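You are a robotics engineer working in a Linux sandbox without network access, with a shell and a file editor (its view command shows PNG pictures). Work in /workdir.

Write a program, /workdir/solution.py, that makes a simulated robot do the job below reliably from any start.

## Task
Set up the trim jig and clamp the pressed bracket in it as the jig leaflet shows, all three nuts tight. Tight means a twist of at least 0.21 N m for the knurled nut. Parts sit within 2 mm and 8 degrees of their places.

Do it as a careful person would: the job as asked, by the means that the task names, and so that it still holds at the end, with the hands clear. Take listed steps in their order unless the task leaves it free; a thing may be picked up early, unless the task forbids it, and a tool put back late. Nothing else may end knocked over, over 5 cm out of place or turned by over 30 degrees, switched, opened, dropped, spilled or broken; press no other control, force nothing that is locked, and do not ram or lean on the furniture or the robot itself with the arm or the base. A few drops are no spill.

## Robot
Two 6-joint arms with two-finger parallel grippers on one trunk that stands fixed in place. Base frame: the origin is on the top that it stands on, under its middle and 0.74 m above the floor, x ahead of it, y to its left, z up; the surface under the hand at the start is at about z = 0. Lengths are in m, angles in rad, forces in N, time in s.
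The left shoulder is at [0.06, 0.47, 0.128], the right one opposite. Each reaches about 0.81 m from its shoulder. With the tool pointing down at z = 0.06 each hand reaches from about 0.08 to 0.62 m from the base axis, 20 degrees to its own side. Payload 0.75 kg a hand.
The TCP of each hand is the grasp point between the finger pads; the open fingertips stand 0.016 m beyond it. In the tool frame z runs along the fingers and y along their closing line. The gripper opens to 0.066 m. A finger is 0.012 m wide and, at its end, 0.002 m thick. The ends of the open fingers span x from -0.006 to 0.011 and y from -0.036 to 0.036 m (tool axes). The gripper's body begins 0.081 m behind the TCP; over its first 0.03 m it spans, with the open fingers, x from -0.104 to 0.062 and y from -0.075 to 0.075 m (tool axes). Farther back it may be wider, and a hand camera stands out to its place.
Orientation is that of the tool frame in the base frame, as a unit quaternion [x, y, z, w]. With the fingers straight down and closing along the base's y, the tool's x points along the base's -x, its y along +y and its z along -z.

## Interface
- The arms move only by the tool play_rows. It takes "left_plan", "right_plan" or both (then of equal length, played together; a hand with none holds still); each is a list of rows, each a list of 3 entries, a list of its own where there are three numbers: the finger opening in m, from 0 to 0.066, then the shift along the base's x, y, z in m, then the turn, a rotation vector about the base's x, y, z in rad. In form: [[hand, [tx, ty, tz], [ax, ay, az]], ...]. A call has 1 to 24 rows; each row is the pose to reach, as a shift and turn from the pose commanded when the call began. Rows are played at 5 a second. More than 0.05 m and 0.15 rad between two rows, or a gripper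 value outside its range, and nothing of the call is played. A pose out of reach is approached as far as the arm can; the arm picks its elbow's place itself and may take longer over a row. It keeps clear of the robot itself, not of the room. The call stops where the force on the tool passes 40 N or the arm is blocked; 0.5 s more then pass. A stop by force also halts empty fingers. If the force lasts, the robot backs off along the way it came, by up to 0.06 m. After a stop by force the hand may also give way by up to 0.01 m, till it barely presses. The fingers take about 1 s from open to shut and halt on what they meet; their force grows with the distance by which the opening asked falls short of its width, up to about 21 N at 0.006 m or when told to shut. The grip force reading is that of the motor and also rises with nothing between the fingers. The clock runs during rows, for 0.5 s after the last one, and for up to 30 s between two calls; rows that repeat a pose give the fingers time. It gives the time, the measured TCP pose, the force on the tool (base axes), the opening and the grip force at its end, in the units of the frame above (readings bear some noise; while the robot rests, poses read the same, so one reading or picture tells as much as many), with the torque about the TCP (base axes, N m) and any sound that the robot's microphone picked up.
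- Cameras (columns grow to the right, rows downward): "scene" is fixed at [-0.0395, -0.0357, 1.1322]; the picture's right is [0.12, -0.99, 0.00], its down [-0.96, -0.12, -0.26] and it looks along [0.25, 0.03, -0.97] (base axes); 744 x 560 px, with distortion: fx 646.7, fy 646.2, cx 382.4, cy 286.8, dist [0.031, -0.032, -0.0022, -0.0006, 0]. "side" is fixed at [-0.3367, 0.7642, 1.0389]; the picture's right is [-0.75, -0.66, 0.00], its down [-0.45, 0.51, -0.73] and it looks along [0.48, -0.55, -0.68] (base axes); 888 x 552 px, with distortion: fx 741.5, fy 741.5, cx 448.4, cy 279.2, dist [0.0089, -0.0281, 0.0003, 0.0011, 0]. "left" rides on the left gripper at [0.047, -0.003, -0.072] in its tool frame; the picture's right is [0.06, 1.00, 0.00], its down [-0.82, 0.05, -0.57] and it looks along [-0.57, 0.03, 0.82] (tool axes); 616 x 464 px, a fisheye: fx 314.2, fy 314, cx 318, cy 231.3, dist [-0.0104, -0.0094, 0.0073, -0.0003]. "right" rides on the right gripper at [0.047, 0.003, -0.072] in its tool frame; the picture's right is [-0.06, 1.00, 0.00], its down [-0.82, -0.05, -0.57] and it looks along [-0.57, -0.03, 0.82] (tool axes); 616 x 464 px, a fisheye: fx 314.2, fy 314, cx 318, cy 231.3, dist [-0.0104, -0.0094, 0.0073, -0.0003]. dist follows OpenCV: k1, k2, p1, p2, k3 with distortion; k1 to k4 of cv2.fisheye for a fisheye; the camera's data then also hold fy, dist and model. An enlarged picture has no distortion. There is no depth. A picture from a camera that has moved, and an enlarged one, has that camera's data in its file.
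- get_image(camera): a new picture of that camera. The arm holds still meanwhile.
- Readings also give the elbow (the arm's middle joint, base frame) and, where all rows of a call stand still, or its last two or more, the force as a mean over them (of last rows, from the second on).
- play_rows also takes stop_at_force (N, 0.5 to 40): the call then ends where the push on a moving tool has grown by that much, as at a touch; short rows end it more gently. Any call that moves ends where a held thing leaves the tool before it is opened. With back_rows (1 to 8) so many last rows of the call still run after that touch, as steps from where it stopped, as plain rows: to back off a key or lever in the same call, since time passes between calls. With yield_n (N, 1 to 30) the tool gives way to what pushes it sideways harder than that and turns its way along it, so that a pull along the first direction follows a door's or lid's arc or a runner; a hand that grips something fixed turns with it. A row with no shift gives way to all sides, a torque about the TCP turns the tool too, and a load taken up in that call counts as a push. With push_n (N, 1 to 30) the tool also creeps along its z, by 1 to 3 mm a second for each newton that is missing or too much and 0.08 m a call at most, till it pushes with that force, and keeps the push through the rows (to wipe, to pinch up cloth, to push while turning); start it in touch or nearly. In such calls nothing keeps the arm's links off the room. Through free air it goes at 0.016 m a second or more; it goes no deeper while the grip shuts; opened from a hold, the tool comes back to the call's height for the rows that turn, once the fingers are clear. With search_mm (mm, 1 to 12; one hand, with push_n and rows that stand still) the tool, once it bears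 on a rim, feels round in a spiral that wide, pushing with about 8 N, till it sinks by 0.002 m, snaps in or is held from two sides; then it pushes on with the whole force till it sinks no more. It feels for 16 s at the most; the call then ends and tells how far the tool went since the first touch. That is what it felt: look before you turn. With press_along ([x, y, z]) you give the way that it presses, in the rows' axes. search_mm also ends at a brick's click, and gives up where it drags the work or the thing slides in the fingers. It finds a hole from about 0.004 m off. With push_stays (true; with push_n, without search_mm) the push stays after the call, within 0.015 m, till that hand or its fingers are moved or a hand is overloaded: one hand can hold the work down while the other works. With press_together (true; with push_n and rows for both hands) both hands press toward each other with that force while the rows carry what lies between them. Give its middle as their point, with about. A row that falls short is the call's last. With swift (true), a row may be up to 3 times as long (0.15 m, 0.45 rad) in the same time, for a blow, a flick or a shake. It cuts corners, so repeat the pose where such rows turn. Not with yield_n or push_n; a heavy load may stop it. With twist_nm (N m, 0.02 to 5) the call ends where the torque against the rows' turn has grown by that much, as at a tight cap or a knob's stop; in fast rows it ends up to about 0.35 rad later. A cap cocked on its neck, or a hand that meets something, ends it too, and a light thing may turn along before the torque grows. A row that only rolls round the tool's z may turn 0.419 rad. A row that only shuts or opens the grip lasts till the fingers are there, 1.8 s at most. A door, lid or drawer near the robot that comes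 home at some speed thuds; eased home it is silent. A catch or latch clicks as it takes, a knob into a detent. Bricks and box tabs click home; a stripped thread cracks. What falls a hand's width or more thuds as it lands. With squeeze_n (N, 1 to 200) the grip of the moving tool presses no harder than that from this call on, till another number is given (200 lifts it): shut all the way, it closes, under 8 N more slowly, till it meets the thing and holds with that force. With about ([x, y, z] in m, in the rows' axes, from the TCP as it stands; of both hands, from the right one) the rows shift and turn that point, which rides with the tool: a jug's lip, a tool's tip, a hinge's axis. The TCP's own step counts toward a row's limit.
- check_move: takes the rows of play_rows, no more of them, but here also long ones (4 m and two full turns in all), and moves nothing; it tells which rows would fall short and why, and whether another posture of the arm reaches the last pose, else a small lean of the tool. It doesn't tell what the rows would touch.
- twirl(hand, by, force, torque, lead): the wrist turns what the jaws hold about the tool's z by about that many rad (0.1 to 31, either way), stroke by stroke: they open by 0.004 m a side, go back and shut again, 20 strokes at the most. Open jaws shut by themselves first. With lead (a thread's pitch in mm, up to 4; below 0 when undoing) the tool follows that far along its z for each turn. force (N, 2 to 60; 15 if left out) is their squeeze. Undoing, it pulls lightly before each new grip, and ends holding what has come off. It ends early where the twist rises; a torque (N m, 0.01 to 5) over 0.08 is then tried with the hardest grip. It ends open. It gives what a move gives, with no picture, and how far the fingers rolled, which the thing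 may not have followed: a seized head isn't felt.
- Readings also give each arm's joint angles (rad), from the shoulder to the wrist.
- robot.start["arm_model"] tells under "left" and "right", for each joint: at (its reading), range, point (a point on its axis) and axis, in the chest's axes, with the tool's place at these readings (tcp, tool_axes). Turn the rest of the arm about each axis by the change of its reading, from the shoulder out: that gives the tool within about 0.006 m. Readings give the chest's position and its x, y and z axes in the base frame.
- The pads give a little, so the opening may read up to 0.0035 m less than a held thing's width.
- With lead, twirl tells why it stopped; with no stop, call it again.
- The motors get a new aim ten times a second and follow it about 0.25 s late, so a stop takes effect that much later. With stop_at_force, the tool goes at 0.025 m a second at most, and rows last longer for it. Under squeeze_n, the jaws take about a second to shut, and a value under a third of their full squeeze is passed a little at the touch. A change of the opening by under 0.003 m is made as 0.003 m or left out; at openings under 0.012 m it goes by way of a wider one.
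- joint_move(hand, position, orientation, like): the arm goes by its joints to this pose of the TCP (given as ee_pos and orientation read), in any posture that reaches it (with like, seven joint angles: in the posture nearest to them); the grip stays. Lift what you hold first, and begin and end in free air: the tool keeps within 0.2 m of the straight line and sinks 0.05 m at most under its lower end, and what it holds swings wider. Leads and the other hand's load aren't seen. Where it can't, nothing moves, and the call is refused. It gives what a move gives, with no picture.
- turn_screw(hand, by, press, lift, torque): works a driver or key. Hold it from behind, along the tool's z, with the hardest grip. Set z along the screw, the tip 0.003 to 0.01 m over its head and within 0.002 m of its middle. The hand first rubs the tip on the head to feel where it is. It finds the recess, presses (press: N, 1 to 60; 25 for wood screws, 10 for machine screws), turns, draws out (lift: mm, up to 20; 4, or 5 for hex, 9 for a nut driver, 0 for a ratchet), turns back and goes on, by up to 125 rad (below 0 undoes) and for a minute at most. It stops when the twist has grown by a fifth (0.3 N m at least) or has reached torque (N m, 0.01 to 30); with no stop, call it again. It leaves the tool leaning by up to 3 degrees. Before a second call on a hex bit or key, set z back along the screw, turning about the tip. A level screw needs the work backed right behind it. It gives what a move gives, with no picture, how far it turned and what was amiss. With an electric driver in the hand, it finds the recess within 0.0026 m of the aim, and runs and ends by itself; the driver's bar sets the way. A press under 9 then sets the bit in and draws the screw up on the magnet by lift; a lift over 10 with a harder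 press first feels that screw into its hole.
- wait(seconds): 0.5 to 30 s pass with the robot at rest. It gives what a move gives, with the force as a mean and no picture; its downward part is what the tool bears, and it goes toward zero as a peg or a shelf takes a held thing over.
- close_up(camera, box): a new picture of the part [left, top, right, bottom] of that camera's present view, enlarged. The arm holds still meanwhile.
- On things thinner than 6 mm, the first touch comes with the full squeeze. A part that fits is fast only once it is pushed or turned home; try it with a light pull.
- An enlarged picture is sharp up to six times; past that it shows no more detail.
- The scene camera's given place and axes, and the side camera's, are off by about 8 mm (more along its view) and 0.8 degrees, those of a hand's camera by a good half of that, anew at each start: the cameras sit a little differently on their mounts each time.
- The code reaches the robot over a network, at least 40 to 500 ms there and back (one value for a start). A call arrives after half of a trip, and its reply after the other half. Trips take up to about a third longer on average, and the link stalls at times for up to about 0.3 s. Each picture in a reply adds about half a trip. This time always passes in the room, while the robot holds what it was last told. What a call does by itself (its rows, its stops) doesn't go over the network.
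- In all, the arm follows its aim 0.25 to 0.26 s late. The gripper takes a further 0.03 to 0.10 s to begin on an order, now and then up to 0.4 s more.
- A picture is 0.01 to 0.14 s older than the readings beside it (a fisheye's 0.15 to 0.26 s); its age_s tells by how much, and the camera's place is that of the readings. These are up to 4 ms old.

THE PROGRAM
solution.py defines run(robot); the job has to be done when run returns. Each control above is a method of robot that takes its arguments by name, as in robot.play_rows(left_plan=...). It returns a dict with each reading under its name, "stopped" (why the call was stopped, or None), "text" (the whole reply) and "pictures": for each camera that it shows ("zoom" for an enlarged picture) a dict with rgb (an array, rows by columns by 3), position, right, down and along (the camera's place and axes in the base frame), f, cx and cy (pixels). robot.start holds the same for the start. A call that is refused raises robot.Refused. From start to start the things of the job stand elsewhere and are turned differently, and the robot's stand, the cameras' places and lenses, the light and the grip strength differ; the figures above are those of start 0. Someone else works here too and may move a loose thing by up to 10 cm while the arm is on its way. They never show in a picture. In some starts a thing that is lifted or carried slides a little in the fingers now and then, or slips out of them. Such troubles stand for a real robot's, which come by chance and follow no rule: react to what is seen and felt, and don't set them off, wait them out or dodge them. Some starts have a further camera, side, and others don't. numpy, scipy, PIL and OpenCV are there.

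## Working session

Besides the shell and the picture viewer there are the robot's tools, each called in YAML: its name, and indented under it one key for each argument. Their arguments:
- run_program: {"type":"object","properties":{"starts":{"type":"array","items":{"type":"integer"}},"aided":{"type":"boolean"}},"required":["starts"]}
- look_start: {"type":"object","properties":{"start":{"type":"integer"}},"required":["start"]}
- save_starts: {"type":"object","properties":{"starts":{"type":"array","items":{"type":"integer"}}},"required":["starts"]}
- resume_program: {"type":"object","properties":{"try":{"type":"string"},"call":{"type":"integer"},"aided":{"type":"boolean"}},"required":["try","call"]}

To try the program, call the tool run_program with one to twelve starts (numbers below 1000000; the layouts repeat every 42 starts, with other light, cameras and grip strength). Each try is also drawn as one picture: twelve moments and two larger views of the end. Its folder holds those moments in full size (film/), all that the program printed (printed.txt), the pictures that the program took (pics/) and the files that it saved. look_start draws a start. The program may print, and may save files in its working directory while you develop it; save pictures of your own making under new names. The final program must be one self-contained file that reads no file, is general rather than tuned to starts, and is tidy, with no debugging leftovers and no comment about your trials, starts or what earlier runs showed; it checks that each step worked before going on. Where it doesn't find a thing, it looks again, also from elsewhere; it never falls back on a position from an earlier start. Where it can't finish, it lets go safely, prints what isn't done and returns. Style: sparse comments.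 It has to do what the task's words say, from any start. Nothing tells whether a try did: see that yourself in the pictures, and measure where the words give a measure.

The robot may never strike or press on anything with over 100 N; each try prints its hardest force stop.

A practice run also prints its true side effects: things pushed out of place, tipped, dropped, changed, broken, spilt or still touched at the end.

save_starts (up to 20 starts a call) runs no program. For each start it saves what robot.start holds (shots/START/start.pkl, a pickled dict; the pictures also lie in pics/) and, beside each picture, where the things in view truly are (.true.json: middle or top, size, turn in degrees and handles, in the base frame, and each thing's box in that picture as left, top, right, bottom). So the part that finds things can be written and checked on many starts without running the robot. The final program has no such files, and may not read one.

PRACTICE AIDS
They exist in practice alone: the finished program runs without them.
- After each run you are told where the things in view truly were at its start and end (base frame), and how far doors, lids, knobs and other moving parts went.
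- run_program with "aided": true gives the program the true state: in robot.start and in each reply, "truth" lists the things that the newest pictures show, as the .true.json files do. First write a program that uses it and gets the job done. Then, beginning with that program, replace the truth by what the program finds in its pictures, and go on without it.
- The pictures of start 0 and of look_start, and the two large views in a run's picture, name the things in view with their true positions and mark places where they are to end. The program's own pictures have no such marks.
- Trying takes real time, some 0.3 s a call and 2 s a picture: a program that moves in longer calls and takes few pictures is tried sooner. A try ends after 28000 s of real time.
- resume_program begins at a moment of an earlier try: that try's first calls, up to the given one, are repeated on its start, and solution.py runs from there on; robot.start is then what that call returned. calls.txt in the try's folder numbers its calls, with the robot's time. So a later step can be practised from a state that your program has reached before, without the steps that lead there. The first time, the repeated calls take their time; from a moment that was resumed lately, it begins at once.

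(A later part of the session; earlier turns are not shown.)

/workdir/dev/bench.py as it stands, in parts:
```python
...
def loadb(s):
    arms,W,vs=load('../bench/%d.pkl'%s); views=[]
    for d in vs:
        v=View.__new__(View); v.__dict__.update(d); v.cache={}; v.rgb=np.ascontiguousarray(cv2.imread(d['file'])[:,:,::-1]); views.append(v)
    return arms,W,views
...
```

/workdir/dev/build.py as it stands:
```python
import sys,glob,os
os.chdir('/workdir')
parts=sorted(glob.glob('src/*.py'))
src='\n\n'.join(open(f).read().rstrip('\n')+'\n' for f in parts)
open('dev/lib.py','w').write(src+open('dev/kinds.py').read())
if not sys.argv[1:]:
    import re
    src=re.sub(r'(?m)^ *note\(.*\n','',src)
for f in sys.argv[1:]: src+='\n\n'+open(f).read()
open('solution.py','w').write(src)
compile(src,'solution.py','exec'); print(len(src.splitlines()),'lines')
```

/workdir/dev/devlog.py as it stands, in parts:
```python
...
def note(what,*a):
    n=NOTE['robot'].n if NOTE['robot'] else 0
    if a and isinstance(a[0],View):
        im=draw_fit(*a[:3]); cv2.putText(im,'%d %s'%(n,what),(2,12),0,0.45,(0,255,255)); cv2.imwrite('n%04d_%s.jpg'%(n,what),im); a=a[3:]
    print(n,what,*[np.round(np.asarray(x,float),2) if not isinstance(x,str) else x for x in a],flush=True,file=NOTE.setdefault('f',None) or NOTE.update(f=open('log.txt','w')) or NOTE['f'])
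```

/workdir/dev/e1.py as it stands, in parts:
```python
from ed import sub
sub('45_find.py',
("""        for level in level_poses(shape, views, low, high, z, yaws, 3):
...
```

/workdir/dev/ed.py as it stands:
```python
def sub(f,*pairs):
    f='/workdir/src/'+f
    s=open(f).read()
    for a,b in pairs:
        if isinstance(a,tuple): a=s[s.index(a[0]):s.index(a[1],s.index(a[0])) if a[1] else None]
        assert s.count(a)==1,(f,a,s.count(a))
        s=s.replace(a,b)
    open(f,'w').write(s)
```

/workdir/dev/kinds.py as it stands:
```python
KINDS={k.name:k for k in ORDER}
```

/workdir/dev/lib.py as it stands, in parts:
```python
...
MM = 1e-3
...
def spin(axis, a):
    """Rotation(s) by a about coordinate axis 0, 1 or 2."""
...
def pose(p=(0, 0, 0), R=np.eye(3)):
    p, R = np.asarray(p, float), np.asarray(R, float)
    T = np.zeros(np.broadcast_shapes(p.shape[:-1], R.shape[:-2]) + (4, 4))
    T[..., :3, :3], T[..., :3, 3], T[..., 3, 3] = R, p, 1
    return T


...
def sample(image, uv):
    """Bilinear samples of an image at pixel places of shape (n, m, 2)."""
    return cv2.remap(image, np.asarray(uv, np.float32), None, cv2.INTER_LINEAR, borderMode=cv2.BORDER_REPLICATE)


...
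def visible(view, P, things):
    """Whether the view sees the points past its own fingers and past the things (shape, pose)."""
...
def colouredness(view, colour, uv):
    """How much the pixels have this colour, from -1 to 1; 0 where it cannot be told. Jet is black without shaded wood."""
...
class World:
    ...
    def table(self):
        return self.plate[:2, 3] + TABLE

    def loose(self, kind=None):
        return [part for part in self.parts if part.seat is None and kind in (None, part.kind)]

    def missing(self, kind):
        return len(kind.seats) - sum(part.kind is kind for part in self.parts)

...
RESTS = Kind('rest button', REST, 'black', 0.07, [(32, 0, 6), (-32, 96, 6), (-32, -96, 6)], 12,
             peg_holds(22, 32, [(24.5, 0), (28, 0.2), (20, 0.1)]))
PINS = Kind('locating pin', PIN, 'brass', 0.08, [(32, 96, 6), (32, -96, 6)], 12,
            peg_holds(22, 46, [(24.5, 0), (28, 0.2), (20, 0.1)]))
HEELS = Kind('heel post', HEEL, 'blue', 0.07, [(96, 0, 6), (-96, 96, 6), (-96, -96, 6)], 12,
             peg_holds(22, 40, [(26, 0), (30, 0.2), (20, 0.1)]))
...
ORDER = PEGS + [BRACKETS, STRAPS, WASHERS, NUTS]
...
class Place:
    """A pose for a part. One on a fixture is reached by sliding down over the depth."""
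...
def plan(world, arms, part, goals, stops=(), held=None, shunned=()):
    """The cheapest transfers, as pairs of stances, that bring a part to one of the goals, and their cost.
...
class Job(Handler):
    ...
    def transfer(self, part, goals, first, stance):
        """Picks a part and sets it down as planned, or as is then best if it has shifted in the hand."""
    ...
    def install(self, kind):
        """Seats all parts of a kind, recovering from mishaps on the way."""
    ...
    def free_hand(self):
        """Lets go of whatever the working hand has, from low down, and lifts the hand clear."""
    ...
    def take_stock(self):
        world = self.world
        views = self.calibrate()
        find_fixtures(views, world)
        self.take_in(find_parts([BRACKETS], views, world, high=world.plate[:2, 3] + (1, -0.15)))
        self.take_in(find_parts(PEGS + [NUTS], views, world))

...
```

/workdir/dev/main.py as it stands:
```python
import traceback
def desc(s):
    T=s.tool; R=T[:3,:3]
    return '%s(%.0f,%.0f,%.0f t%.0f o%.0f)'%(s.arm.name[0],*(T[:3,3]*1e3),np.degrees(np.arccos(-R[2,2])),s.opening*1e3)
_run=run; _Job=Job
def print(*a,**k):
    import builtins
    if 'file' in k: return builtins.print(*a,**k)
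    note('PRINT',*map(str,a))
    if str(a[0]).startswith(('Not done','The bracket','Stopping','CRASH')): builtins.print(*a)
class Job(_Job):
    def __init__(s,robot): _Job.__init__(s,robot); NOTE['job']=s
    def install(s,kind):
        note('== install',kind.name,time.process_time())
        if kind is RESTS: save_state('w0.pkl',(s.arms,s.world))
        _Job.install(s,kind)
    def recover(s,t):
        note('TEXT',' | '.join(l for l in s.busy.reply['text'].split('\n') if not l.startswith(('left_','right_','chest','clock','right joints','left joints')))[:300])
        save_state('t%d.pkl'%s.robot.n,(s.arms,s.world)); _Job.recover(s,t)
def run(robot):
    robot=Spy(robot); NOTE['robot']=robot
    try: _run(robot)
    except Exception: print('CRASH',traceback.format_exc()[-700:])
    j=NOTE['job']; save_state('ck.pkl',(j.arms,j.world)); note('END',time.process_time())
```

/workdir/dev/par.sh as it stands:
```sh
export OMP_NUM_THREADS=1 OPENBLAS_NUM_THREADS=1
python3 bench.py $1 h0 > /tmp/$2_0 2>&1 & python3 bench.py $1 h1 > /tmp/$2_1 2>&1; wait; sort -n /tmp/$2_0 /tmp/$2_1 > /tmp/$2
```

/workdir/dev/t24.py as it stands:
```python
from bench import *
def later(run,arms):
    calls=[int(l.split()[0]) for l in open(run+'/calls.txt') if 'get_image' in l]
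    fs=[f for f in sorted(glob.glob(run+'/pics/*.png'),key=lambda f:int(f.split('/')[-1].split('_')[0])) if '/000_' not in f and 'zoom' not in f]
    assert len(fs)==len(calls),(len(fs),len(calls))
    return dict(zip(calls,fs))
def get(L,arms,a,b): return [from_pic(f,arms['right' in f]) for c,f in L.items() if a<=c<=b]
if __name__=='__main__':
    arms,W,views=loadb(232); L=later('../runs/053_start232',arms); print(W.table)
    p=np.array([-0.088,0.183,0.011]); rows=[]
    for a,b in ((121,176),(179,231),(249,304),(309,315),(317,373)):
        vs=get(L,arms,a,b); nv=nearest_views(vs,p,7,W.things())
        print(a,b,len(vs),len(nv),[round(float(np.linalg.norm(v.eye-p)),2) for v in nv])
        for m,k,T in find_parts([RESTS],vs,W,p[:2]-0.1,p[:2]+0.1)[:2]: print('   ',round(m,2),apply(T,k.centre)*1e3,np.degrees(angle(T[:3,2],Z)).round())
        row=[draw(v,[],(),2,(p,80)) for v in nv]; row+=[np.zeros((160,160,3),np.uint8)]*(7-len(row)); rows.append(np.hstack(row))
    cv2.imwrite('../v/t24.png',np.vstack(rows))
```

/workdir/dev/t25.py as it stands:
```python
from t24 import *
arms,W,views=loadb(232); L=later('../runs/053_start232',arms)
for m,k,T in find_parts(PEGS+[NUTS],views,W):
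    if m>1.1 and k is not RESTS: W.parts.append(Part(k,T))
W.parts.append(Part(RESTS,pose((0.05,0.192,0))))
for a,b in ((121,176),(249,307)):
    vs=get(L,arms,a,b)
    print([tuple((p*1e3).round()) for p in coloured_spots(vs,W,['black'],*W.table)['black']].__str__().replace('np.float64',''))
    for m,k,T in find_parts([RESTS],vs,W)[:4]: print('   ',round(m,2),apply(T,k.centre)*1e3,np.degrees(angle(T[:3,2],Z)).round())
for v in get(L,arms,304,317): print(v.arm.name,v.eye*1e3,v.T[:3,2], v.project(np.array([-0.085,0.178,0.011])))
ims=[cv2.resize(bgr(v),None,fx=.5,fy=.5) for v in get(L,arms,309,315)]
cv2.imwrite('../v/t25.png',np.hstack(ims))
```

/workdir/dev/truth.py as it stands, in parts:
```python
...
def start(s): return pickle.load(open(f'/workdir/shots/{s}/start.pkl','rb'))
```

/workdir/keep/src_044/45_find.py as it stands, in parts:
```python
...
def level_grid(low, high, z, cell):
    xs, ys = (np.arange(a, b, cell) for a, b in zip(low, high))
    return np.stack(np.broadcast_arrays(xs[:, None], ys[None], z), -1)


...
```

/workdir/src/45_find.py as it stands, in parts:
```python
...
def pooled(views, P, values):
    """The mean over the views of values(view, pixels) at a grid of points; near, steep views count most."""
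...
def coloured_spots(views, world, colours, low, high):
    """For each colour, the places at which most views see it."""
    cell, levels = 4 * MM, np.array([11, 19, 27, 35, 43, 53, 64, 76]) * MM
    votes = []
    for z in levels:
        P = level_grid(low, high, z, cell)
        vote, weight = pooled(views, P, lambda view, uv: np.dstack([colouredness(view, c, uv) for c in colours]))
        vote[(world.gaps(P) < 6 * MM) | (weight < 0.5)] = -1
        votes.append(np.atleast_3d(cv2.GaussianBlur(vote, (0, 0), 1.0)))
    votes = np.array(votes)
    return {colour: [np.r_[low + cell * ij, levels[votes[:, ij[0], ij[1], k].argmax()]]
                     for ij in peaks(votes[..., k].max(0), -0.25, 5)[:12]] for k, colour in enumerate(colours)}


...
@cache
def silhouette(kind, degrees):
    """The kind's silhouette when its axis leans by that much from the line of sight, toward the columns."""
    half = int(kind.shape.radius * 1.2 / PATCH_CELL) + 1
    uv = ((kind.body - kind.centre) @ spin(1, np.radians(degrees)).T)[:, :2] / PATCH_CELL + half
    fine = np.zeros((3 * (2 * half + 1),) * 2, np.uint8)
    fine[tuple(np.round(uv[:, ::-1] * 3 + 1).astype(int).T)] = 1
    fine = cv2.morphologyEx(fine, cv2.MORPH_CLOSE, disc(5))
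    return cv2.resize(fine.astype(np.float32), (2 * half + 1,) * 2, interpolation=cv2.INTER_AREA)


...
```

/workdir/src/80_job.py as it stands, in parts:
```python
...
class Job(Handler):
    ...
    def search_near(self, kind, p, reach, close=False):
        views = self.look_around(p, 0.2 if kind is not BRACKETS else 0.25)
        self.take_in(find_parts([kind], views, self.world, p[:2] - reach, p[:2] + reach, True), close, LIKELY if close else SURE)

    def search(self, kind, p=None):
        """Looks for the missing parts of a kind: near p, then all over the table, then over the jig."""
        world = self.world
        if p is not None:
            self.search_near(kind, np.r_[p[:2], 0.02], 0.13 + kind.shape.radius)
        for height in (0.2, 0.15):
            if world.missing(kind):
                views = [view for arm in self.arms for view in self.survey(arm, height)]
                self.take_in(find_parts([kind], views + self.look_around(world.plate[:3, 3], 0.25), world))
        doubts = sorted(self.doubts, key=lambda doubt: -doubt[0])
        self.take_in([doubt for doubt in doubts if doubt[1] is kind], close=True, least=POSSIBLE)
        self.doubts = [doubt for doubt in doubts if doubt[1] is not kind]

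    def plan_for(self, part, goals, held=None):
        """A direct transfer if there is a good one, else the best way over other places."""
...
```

View /workdir/v/t25.png

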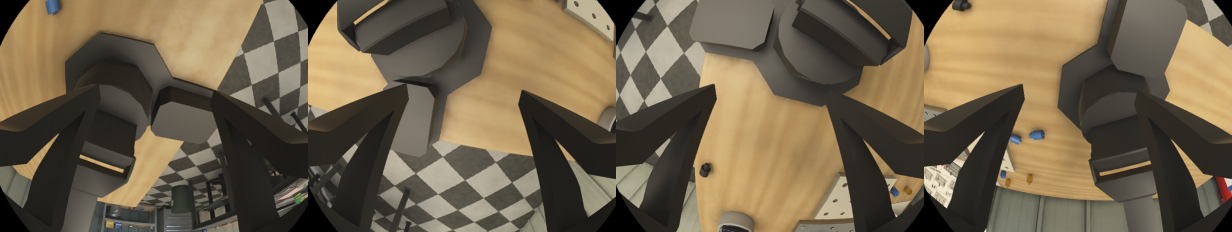

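View /workdir/runs/053_start232/pics/003_scene.png

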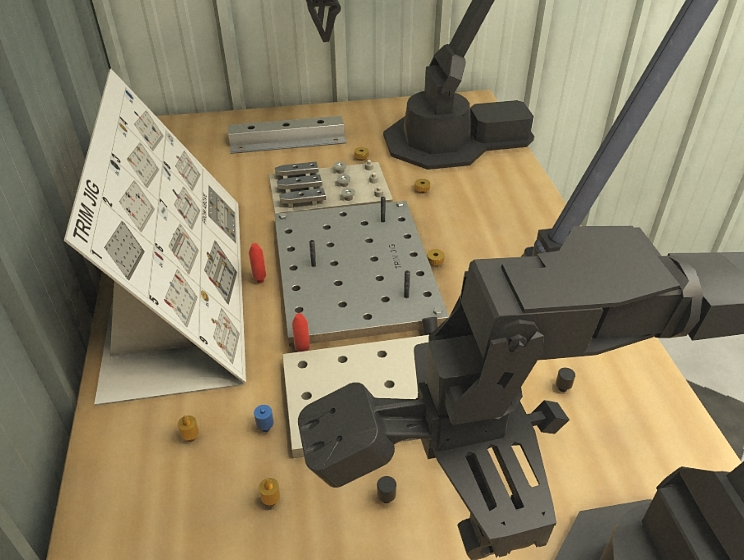

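```bash
cd /workdir/dev; cat > e_tmp.py <<'E'
from ed import sub
sub('45_find.py',('''    """For each colour, the places at which most views see it."""
''','''    """For each colour, the places at which most views see it, no higher above the known things than its parts reach."""
'''),("""    votes = []
    for z in levels:
        P = level_grid(low, high, z, cell)
        vote, weight = pooled(views, P, lambda view, uv: np.dstack([colouredness(view, c, uv) for c in colours]))
        vote[(world.gaps(P) < 6 * MM) | (weight < 0.5)] = -1
""","""    heights = np.array([max(kind.shape.box[1, 2] for kind in ORDER if kind.colour == colour) for colour in colours])
    votes, ground = [], 0.0
    for z in levels:
        P = level_grid(low, high, z, cell)
        gaps = world.gaps(P)
        ground = np.where(gaps < 12 * MM, z - levels[0], ground)
        vote, weight = pooled(views, P, lambda view, uv: np.dstack([colouredness(view, c, uv) for c in colours]))
        vote[((gaps < 6 * MM) | (weight < 0.5))[..., None] | (z - ground[..., None] > heights)] = -1
"""),('''@cache
def silhouette(''','''def blind_spots(views, world):
    """The middles of the patches of table that the views show poorly, the largest first."""
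    P, things = level_grid(*world.table, 0.012, 0.03).reshape(-1, 3), world.things()
    seen = sum(visible(view, P, things) & (np.linalg.norm(P - view.eye, axis=1) < 0.36) for view in views)
    P = P[(seen < 3) & (world.gaps(P) > 0.01)]
    while len(P):
        near = np.linalg.norm(P[:, None] - P, axis=2) < 0.14
        patch = near[near.sum(1).argmax()]
        yield P[patch].mean(0)
        P = P[~patch]


@cache
def silhouette('''))
E
python3 e_tmp.py; cd ..; python3 dev/build.py; cd dev; python3 t25.py | head -12; cat > t26.py <<'E'
from t24 import *
ims=[]
for s,run,a,b in ((232,'../runs/053_start232',121,176),(237,None,0,0),(246,None,0,0),(108,None,0,0)):
    arms,W,views=loadb(s)
    vs=get(later(run,arms),arms,a,b) if run else views
    G=level_grid(*W.table,0.012,0.01); P=G.reshape(-1,3)
    seen=sum(visible(v,P,W.things())&(np.linalg.norm(P-v.eye,axis=1)<0.36) for v in vs).reshape(G.shape[:2])
    im=cv2.applyColorMap((np.minimum(seen,6)*42).astype(np.uint8),cv2.COLORMAP_VIRIDIS); im[W.gaps(G)<0.01]=128
    im=cv2.resize(im,None,fx=4,fy=4,interpolation=cv2.INTER_NEAREST)
    sp=list(blind_spots(vs,W)); print(s,np.round(sp,2)[:,:2].tolist())
    for i,p in enumerate(sp): cv2.putText(im,str(i),tuple(((p[:2]-W.table[0])[::-1]*400).astype(int).tolist()),0,0.6,(0,0,255),2)
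    ims.append(cv2.resize(im,(470,310)))
cv2.imwrite('../v/t26.png',np.vstack([np.hstack(ims[:2]),np.hstack(ims[2:])]))
E
python3 t26.py
```

```text
2311 lines
[((255.0), (-6.0), (27.0)), ((-81.0), (170.0), (11.0)), ((247.0), (-682.0), (11.0)), ((471.0), (-42.0), (43.0)), ((475.0), (-682.0), (11.0)), ((55.0), (190.0), (43.0)), ((111.0), (-678.0), (19.0)), ((471.0), (-62.0), (35.0)), ((595.0), (-678.0), (27.0)), ((611.0), (-678.0), (27.0)), ((475.0), (-102.0), (43.0)), ((659.0), (-326.0), (27.0))]
    1.45 [255.68  -6.43  28.73] 0.0
    1.32 [-85.11 177.67  10.99] 90.0
    1.05 [477.22 -37.88  51.07] 114.0
    0.92 [476.61 -50.09  46.58] 44.0
[((319.0), (-102.0), (27.0)), ((255.0), (-6.0), (27.0)), ((-81.0), (170.0), (11.0)), ((247.0), (-682.0), (11.0)), ((111.0), (-678.0), (19.0)), ((471.0), (-42.0), (43.0)), ((475.0), (-682.0), (11.0)), ((587.0), (-678.0), (27.0)), ((659.0), (-326.0), (27.0)), ((475.0), (-106.0), (43.0)), ((471.0), (-62.0), (35.0)), ((659.0), (-378.0), (27.0))]
    1.47 [ 319.48 -102.32   28.83] 0.0
    1.45 [255.65  -6.57  28.95] 0.0
    1.37 [-85.68 177.69  11.07] 90.0
    1.08 [478.04 -38.31  48.67] 61.0
right [408.02 -80.82 216.87] [-0.68 -0.08 -0.73] [138.46 341.97]
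left [ 33.98 300.03 240.86] [-0.2   0.64 -0.74] [520.4  -62.48]
232 [[0.58, -0.55], [0.59, 0.26], [-0.03, 0.22], [0.09, -0.61], [-0.05, -0.24], [-0.06, -0.01], [0.59, 0.45], [0.62, -0.37], [-0.08, -0.6], [0.33, -0.66], [0.46, 0.12], [-0.06, -0.39], [-0.06, 0.39], [0.22, 0.48], [0.12, 0.09], [0.21, -0.51], [0.45, -0.27], [0.66, -0.66]]
237 [[0.5, -0.5], [0.53, 0.42], [-0.07, 0.26], [-0.08, -0.28], [-0.1, -0.01], [0.55, 0.22], [0.27, -0.58], [0.56, -0.32], [-0.05, -0.59], [0.29, 0.51], [0.61, -0.01], [0.6, -0.6], [0.04, 0.17], [0.04, 0.35], [0.4, -0.61], [0.61, 0.53]]
246 [[0.6, 0.38], [0.61, -0.5], [0.21, -0.56], [-0.0, 0.22], [-0.0, -0.21], [0.64, -0.32], [0.65, 0.23], [0.59, 0.51], [0.29, 0.51], [0.42, -0.59], [-0.01, -0.59], [-0.02, 0.01], [-0.03, -0.38], [0.7, -0.6], [-0.04, 0.38], [0.17, 0.53]]
108 [[0.59, -0.59], [0.59, 0.31], [0.08, -0.63], [-0.0, -0.22], [0.0, 0.2], [0.62, -0.43], [0.63, 0.14], [0.37, -0.7], [0.22, -0.55], [-0.03, 0.0], [-0.03, 0.38], [0.7, -0.7], [0.7, 0.42], [-0.04, -0.71], [-0.04, -0.38], [0.5, -0.71], [0.5, 0.43]]
```

View /workdir/v/t26.png

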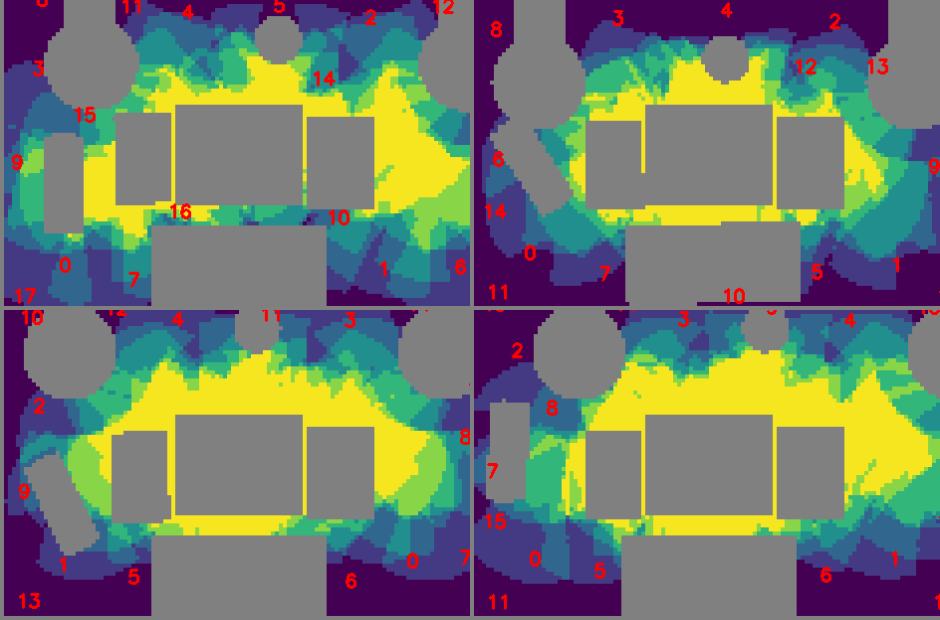

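```bash
cd /workdir/dev; cat > e_tmp.py <<'E'
from ed import sub
sub('45_find.py',("""        ground = np.where(gaps < 12 * MM, z - levels[0], ground)
""","""        ground = np.where((gaps < 12 * MM) & (world.gaps(P + 8 * MM * Z) > gaps + 6 * MM), z - levels[0], ground)
"""),("no higher above the known things than its parts reach","no higher above level ground than its parts reach"))
sub('80_job.py',('''near p, then all over the table, then over the jig."""
        world = self.world
        if p is not None:
            self.search_near(kind, np.r_[p[:2], 0.02], 0.13 + kind.shape.radius)
''','''near p, then all over the table, then where that was poorly seen."""
        world, reach, spots = self.world, 0.13 + kind.shape.radius, []
        if p is not None:
            self.search_near(kind, np.r_[p[:2], 0.02], reach)
'''),("""0.25), world))
        doubts =""","""0.25), world))
                spots = spots or list(blind_spots(views, world))[:8]
        for spot in spots:
            if world.missing(kind):
                self.search_near(kind, spot, reach)
        doubts ="""))
E
python3 e_tmp.py; cd ..; python3 dev/build.py; cd dev; python3 t25.py | head -9 | cut -c1-200; (time sh par.sh all all2) 2>&1 | grep real; grep -v "^rss" /tmp/all2 | awk '{o=$1; n=0; for(i=2;i<=NF;i++){ if($i ~ /^[rlhg][01]\.[0-9]/){v=substr($i,2,4)+0; if(v<1.19||$i ~ /\(/){o=o" "$i; n++}} else if($i=="ghost"){ if($(i+1)>0.98){o=o" ghost "$(i+1); n++}} else if($i=="nuts"){ if($(i+3)<1.19){o=o" nut "$(i+3); n++}; if($(i+4)>0.98){o=o" nutghost "$(i+4); n++}} else if($i ~ /MISSED|TRUE/){o=o" "$i; n++}}; if(n) print o}'; grep rss /tmp/all2
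```

```text
2315 lines
[((255.0), (-6.0), (27.0)), ((-81.0), (170.0), (11.0)), ((247.0), (-682.0), (11.0)), ((475.0), (-682.0), (11.0)), ((55.0), (190.0), (43.0)), ((111.0), (-678.0), (19.0)), ((595.0), (-678.0), (27.0)), (
    1.45 [255.68  -6.43  28.73] 0.0
    1.32 [-85.11 177.67  10.99] 90.0
    0.74 [ 53.43 189.15  31.97] 1.0
    0.74 [ 667.43 -336.51   28.17] 73.0
[((319.0), (-102.0), (27.0)), ((255.0), (-6.0), (27.0)), ((-81.0), (170.0), (11.0)), ((247.0), (-682.0), (11.0)), ((111.0), (-678.0), (19.0)), ((475.0), (-682.0), (11.0)), ((587.0), (-678.0), (27.0)),
    1.47 [ 319.48 -102.32   28.83] 0.0
    1.45 [255.65  -6.57  28.95] 0.0
    1.37 [-85.68 177.69  11.07] 90.0
Still running in the background as job /tmp/bash_jobs.1000/8ba0e45aa4eb (pid 21759).
```

```bash
cd /workdir; cat > dev/stress6.py <<'E'
import random
_Job2=Job
class Job(_Job2):
    """leaves parts in the table's outskirts and forgets where (practice only)"""
    def do(s):
        rng=random.Random(int(1e6*abs(s.robot.start['left_ee_pos'][0]+s.robot.start['right_ft_force'][0])))
        s.take_stock(); W=s.world; (x0,y0),(x1,y1)=W.table
        for kind in rng.sample([RESTS,PINS,HEELS],2):
            done=False
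            for _ in range(40):
                p=rng.choice([(x0+rng.uniform(.025,.06),rng.uniform(-.3,.3)),(x1-rng.uniform(.04,.12),rng.uniform(y0+.05,y0+.3)),(x1-rng.uniform(.04,.12),rng.uniform(y1-.3,y1-.04)),(rng.uniform(.15,.4),y0+rng.uniform(.04,.08))])
                p=np.r_[p,0]
                if W.gaps(p[None]+0.02*Z)[0]<0.019: continue
                goals=[Place(pose(p+kind.shape.box[1,0]*Z-R@kind.centre,R)) for R in spin(2,np.arange(8)*np.pi/4)@spin(1,np.pi/2)]
                for part in W.loose(kind):
                    tr=plan(W,s.arms,part,goals)[1]
                    if tr:
                        try: s.transfer(part,goals,*tr[0])
                        except Trouble as t: note('stress',str(t)); s.free_hand()
                        note('LEFT',kind.name,part.middle/MM); W.parts.remove(part); done=True; break
                if done: break
            s.install(kind); note('SEATED',kind.name)
E
sleep 120; cat /tmp/bash_jobs.1000/8ba0e45aa4eb/stdout | tail -n +11
```

```text
(no output)
```

```bash
cat /tmp/bash_jobs.1000/8ba0e45aa4eb/stdout | tail -n +11
```

```text
real	11m50.974s
52 l1.18
56 nut 1.18
111 l1.13 h1.01(t17 TRUE
118 nut 1.11
137 nut 1.08
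149 l1.12
151 h1.09(t105 TRUE
152 l1.18
155 ghost 1.34
156 nut 1.18
163 r1.18
176 l1.17
219 l1.15
221 nut 1.13
237 h0.92(t36 TRUE
rss 316
rss 317
```

```bash
cd /workdir; python3 dev/build.py dev/devlog.py dev/main.py dev/stress6.py
```

```text
2434 lines
```

run_program:
  starts: [232,237,246,234]

```text
start 232: the program ran to its end; ended at 898 s after 392 calls; force stops 0; side effects: none; picture: runs/055_start232/film.png
truly, at the start (base frame, m): black rest button middle [0.31, 0.31, 0.016], turned 49.0 degrees; black rest button middle [0.05, 0.192, 0.016], turned 107.0 degrees; black rest button middle [0.2, 0.066, 0.015], turned 153.0 degrees; brass locating pin middle [0.532, 0.184, 0.023], turned 143.0 degrees; brass locating pin middle [0.44, 0.289, 0.023], turned 105.0 degrees; red guide post middle [0.434, -0.098, 0.036], turned -24.0 degrees; red guide post middle [0.383, 0.065, 0.036], turned -111.0 degrees; blue heel post middle [0.194, 0.327, 0.011], turned -158.0 degrees; blue heel post middle [0.441, 0.186, 0.02], turned 111.0 degrees; blue heel post middle [0.222, 0.266, 0.011], turned -21.0 degrees; pressed seat bracket middle [0.357, -0.54, 0.015], turned 0.0 degrees; clamp strap middle [0.348, -0.291, 0.02], turned -88.0 degrees; thick washer middle [0.267, -0.293, 0.017], turned -89.0 degrees; clamp strap middle [0.35, -0.337, 0.02], turned -89.0 degrees; thick washer middle [0.268, -0.339, 0.017], turned -89.0 degrees; clamp strap middle [0.351, -0.383, 0.02], turned -89.0 degrees
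truly, at the end (base frame, m): black rest button middle [0.253, -0.004, 0.022], turned 64.0 degrees; black rest button middle [0.253, -0.196, 0.022], turned 153.0 degrees; black rest button middle [0.317, -0.1, 0.022], turned -95.0 degrees; brass locating pin middle [0.531, 0.184, 0.023], turned 143.0 degrees; brass locating pin middle [0.44, 0.289, 0.023], turned 105.0 degrees; red guide post middle [0.434, -0.098, 0.036], turned -24.0 degrees; red guide post middle [0.383, 0.065, 0.036], turned -111.0 degrees; blue heel post middle [0.189, -0.196, 0.026], turned 102.0 degrees; blue heel post middle [0.189, -0.004, 0.026], turned -54.0 degrees; blue heel post middle [0.381, -0.1, 0.026], turned 100.0 degrees; pressed seat bracket middle [0.357, -0.54, 0.015], turned 0.0 degrees; clamp strap middle [0.348, -0.291, 0.02], turned -88.0 degrees; thick washer middle [0.267, -0.293, 0.017], turned -89.0 degrees; clamp strap middle [0.35, -0.337, 0.02], turned -89.0 degrees; thick washer middle [0.268, -0.339, 0.017], turned -89.0 degrees; clamp strap middle [0.351, -0.383, 0.02], turned -89.0 degrees
Not done: 2 x locating pin to be seated, 2 x guide post to be seated, 1 x bracket to be seated, 3 x strap to be seated, 3 x washer to be seated, 3 x nut to be seated, 3 x nut to be tightened.

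start 237: the program ran to its end; ended at 821 s after 398 calls; force stops 0; side effects: none; picture: runs/055_start237/film.png
truly, at the start (base frame, m): black rest button middle [0.307, 0.364, 0.016], turned -81.0 degrees; black rest button middle [0.314, 0.115, 0.016], turned -30.0 degrees; black rest button middle [0.137, 0.142, 0.011], turned 177.0 degrees; brass locating pin middle [-0.011, 0.103, 0.023], turned 46.0 degrees; brass locating pin middle [0.187, 0.328, 0.011], turned 180.0 degrees; red guide post middle [0.393, 0.255, 0.036], turned -77.0 degrees; red guide post middle [0.368, -0.038, 0.036], turned 87.0 degrees; blue heel post middle [0.443, 0.296, 0.02], turned -111.0 degrees; blue heel post middle [-0.001, 0.172, 0.02], turned 49.0 degrees; blue heel post middle [0.059, 0.34, 0.02], turned -62.0 degrees; pressed seat bracket middle [0.256, -0.491, 0.015], turned -146.0 degrees; clamp strap middle [0.314, -0.237, 0.02], turned -89.0 degrees; thick washer middle [0.232, -0.238, 0.017], turned -89.0 degrees; clamp strap middle [0.315, -0.283, 0.02], turned -89.0 degrees; thick washer middle [0.233, -0.284, 0.017], turned -89.0 degrees; clamp strap middle [0.315, -0.329, 0.02], turned -89.0 degrees
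truly, at the end (base frame, m): black rest button middle [0.203, 0.046, 0.022], turned -80.0 degrees; black rest button middle [0.267, -0.05, 0.022], turned -140.0 degrees; black rest button middle [0.203, -0.146, 0.022], turned 19.0 degrees; brass locating pin middle [0.267, -0.146, 0.029], turned -162.0 degrees; brass locating pin middle [0.267, 0.046, 0.029], turned 34.0 degrees; red guide post middle [0.393, 0.255, 0.036], turned -77.0 degrees; red guide post middle [0.368, -0.038, 0.036], turned 87.0 degrees; blue heel post middle [0.443, 0.296, 0.02], turned -111.0 degrees; blue heel post middle [-0.001, 0.172, 0.02], turned 49.0 degrees; blue heel post middle [0.059, 0.34, 0.02], turned -62.0 degrees; pressed seat bracket middle [0.256, -0.491, 0.015], turned -146.0 degrees; clamp strap middle [0.314, -0.237, 0.02], turned -89.0 degrees; thick washer middle [0.232, -0.238, 0.017], turned -89.0 degrees; clamp strap middle [0.315, -0.283, 0.02], turned -89.0 degrees; thick washer middle [0.233, -0.284, 0.017], turned -89.0 degrees; clamp strap middle [0.315, -0.329, 0.02], turned -89.0 degrees
Not done: 3 x heel post to be seated, 2 x guide post to be seated, 1 x bracket to be seated, 3 x strap to be seated, 3 x washer to be seated, 3 x nut to be seated, 3 x nut to be tightened.

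start 246: the program ran to its end; ended at 712 s after 336 calls; force stops 0; side effects: none; picture: runs/055_start246/film.png
truly, at the start (base frame, m): black rest button middle [0.57, 0.205, 0.016], turned 120.0 degrees; black rest button middle [0.484, -0.067, 0.016], turned 62.0 degrees; black rest button middle [0.333, 0.116, 0.016], turned 162.0 degrees; brass locating pin middle [0.11, 0.049, 0.023], turned 38.0 degrees; brass locating pin middle [0.249, 0.337, 0.023], turned 17.0 degrees; red guide post middle [0.511, 0.208, 0.036], turned -115.0 degrees; red guide post middle [0.177, 0.049, 0.036], turned -66.0 degrees; blue heel post middle [0.212, 0.156, 0.02], turned 1.0 degrees; blue heel post middle [0.201, 0.23, 0.02], turned 116.0 degrees; blue heel post middle [0.391, 0.357, 0.02], turned 74.0 degrees; pressed seat bracket middle [0.431, -0.492, 0.015], turned -154.0 degrees; clamp strap middle [0.418, -0.247, 0.02], turned -89.0 degrees; thick washer middle [0.336, -0.249, 0.017], turned -89.0 degrees; clamp strap middle [0.419, -0.293, 0.02], turned -89.0 degrees; thick washer middle [0.337, -0.295, 0.017], turned -89.0 degrees; clamp strap middle [0.42, -0.339, 0.02], turned -89.0 degrees
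truly, at the end (base frame, m): black rest button middle [0.367, -0.05, 0.022], turned 167.0 degrees; black rest button middle [0.303, -0.146, 0.022], turned -132.0 degrees; black rest button middle [0.303, 0.046, 0.022], turned 57.0 degrees; brass locating pin middle [0.11, 0.049, 0.023], turned 38.0 degrees; brass locating pin middle [0.249, 0.337, 0.023], turned 17.0 degrees; red guide post middle [0.511, 0.208, 0.036], turned -115.0 degrees; red guide post middle [0.177, 0.049, 0.036], turned -66.0 degrees; blue heel post middle [0.239, 0.046, 0.026], turned 2.0 degrees; blue heel post middle [0.431, -0.05, 0.026], turned 95.0 degrees; blue heel post middle [0.239, -0.146, 0.026], turned -1.0 degrees; pressed seat bracket middle [0.431, -0.492, 0.015], turned -154.0 degrees; clamp strap middle [0.418, -0.247, 0.02], turned -89.0 degrees; thick washer middle [0.336, -0.249, 0.017], turned -89.0 degrees; clamp strap middle [0.419, -0.293, 0.02], turned -89.0 degrees; thick washer middle [0.337, -0.295, 0.017], turned -89.0 degrees; clamp strap middle [0.42, -0.339, 0.02], turned -89.0 degrees
Not done: 2 x locating pin to be seated, 2 x guide post to be seated, 1 x bracket to be seated, 3 x strap to be seated, 3 x washer to be seated, 3 x nut to be seated, 3 x nut to be tightened.

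start 234: the program ran to its end; ended at 653 s after 327 calls; force stops 0; side effects: none; picture: runs/055_start234/film.png
truly, at the start (base frame, m): black rest button middle [0.136, 0.05, 0.016], turned 88.0 degrees; black rest button middle [0.269, 0.016, 0.015], turned -9.0 degrees; black rest button middle [0.12, -0.017, 0.016], turned -65.0 degrees; brass locating pin middle [0.513, 0.153, 0.023], turned -148.0 degrees; brass locating pin middle [0.481, -0.145, 0.023], turned -73.0 degrees; red guide post middle [0.201, 0.102, 0.036], turned -28.0 degrees; red guide post middle [0.451, 0.016, 0.036], turned 31.0 degrees; blue heel post middle [0.479, -0.025, 0.02], turned 11.0 degrees; blue heel post middle [0.167, -0.034, 0.02], turned -80.0 degrees; blue heel post middle [0.382, 0.108, 0.027], turned 109.0 degrees; pressed seat bracket middle [0.301, -0.651, 0.015], turned -4.0 degrees; clamp strap middle [0.412, -0.343, 0.02], turned -90.0 degrees; thick washer middle [0.33, -0.344, 0.017], turned -90.0 degrees; clamp strap middle [0.413, -0.389, 0.02], turned -90.0 degrees; thick washer middle [0.331, -0.39, 0.017], turned -90.0 degrees; clamp strap middle [0.413, -0.435, 0.02], turned -90.0 degrees
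truly, at the end (base frame, m): black rest button middle [0.136, 0.05, 0.016], turned 88.0 degrees; black rest button middle [0.269, 0.016, 0.015], turned -9.0 degrees; black rest button middle [0.12, -0.017, 0.016], turned -65.0 degrees; brass locating pin middle [0.367, -0.054, 0.029], turned -42.0 degrees; brass locating pin middle [0.367, -0.246, 0.029], turned -29.0 degrees; red guide post middle [0.201, 0.102, 0.036], turned -28.0 degrees; red guide post middle [0.451, 0.016, 0.036], turned 31.0 degrees; blue heel post middle [0.431, -0.15, 0.026], turned 117.0 degrees; blue heel post middle [0.239, -0.246, 0.026], turned -39.0 degrees; blue heel post middle [0.239, -0.054, 0.026], turned 34.0 degrees; pressed seat bracket middle [0.301, -0.651, 0.015], turned -4.0 degrees; clamp strap middle [0.412, -0.343, 0.02], turned -90.0 degrees; thick washer middle [0.33, -0.344, 0.017], turned -90.0 degrees; clamp strap middle [0.413, -0.389, 0.02], turned -90.0 degrees; thick washer middle [0.331, -0.39, 0.017], turned -90.0 degrees; clamp strap middle [0.413, -0.435, 0.02], turned -90.0 degrees
Not done: 3 x rest button to be seated, 2 x guide post to be seated, 1 x bracket to be seated, 3 x strap to be seated, 3 x washer to be seated, 3 x nut to be seated, 3 x nut to be tightened.
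```

```bash
cd /workdir; for s in 232 237 246 234; do echo == $s; grep -h "LEFT\|SEATED\|TROUBLE\|PRINT\|stress\|END" runs/055_start$s/log.txt | cut -c1-130; awk '$1>85 && $2=="find"' runs/055_start$s/log.txt | cut -c1-100; done; tail -3 /tmp/mem.log; sort -k3 -n /tmp/mem.log | tail -1
```

```text
== 232
94 LEFT heel post [567.49 189.01  10.92]
208 PRINT Recovering: the heel post is not where it should be.
208 TROUBLE the heel post is not where it should be stopped in row 4 (left hand): the held thing left the tool; the commanded pose
267 SEATED heel post
281 LEFT rest button [ 633.73 -569.55   10.94]
390 SEATED rest button
392 PRINT Not done: 2 x locating pin to be seated, 2 x guide post to be seated, 1 x bracket to be seated, 3 x strap to be seated, 
392 END 133.56
199 find heel post 1.39 [567.48 188.59  10.98] 90.0
221 find heel post 1.48 [553.39 250.64  11.04] 90.0
373 find rest button 1.48 [ 635.06 -570.06   11.09] 90.0
== 237
96 LEFT rest button [ 275.49 -592.88   11.14]
126 PRINT Recovering: the rest button is not where it should be.
126 TROUBLE the rest button is not where it should be 
227 SEATED rest button
244 stress the locating pin is not where it should be
246 LEFT locating pin [ 567.77 -504.81   11.  ]
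397 SEATED locating pin
398 PRINT Not done: 3 x heel post to be seated, 2 x guide post to be seated, 1 x bracket to be seated, 3 x strap to be seated, 3 x
398 END 146.39
136 find rest button 1.42 [390.93 336.03  11.  ] 90.0
136 find rest button 0.86 [429.39 191.57  33.69] 46.98
193 find rest button 1.36 [ 275.54 -593.99   11.29] 81.25
381 find locating pin 1.28 [ 573.34 -500.26   11.03] 90.0
== 246
93 LEFT heel post [ 283.95 -572.61   10.91]
214 SEATED heel post
230 LEFT rest button [643.98 328.83  11.05]
334 SEATED rest button
336 PRINT Not done: 2 x locating pin to be seated, 2 x guide post to be seated, 1 x bracket to be seated, 3 x strap to be seated, 
336 END 108.9
178 find heel post 1.29 [ 284.13 -573.34   11.05] 90.0
315 find rest button 1.43 [644.92 328.98  11.11] 90.0
== 234
93 LEFT heel post [ -4.37 178.24  11.06]
205 SEATED heel post
222 LEFT locating pin [ 666.11 -488.93   10.98]
326 SEATED locating pin
327 PRINT Not done: 3 x rest button to be seated, 2 x guide post to be seated, 1 x bracket to be seated, 3 x strap to be seated, 3
327 END 113.15
185 find heel post 1.32 [ -2.93 179.25  11.11] 90.0
301 find locating pin 1.16 [ 667.11 -488.09   10.95] 90.0
307 find locating pin 1.18 [ 666.53 -488.24   11.03] 90.0
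01:10:46 647 320/12 16/0 15/0 15/0 13/1
01:11:06 375 15/0 15/0 13/1 3/0 3/0
01:11:26 363 14/0 13/1 4/0 3/0 3/0
13:06:54 816 554/8 15/0 15/1 14/0 4/0
```

```bash
cd /workdir; python3 dev/build.py; python3 dev/unused.py; grep -c "note(" solution.py; cp solution.py keep/solution_056.py; rm -rf keep/src_056; cp -r src keep/src_056
```

```text
2315 lines
def run
local level_poses score 1288
local level_poses score 1294
arg edges eye
local __init__ M 1435
local __init__ M 1441
long []
0
```

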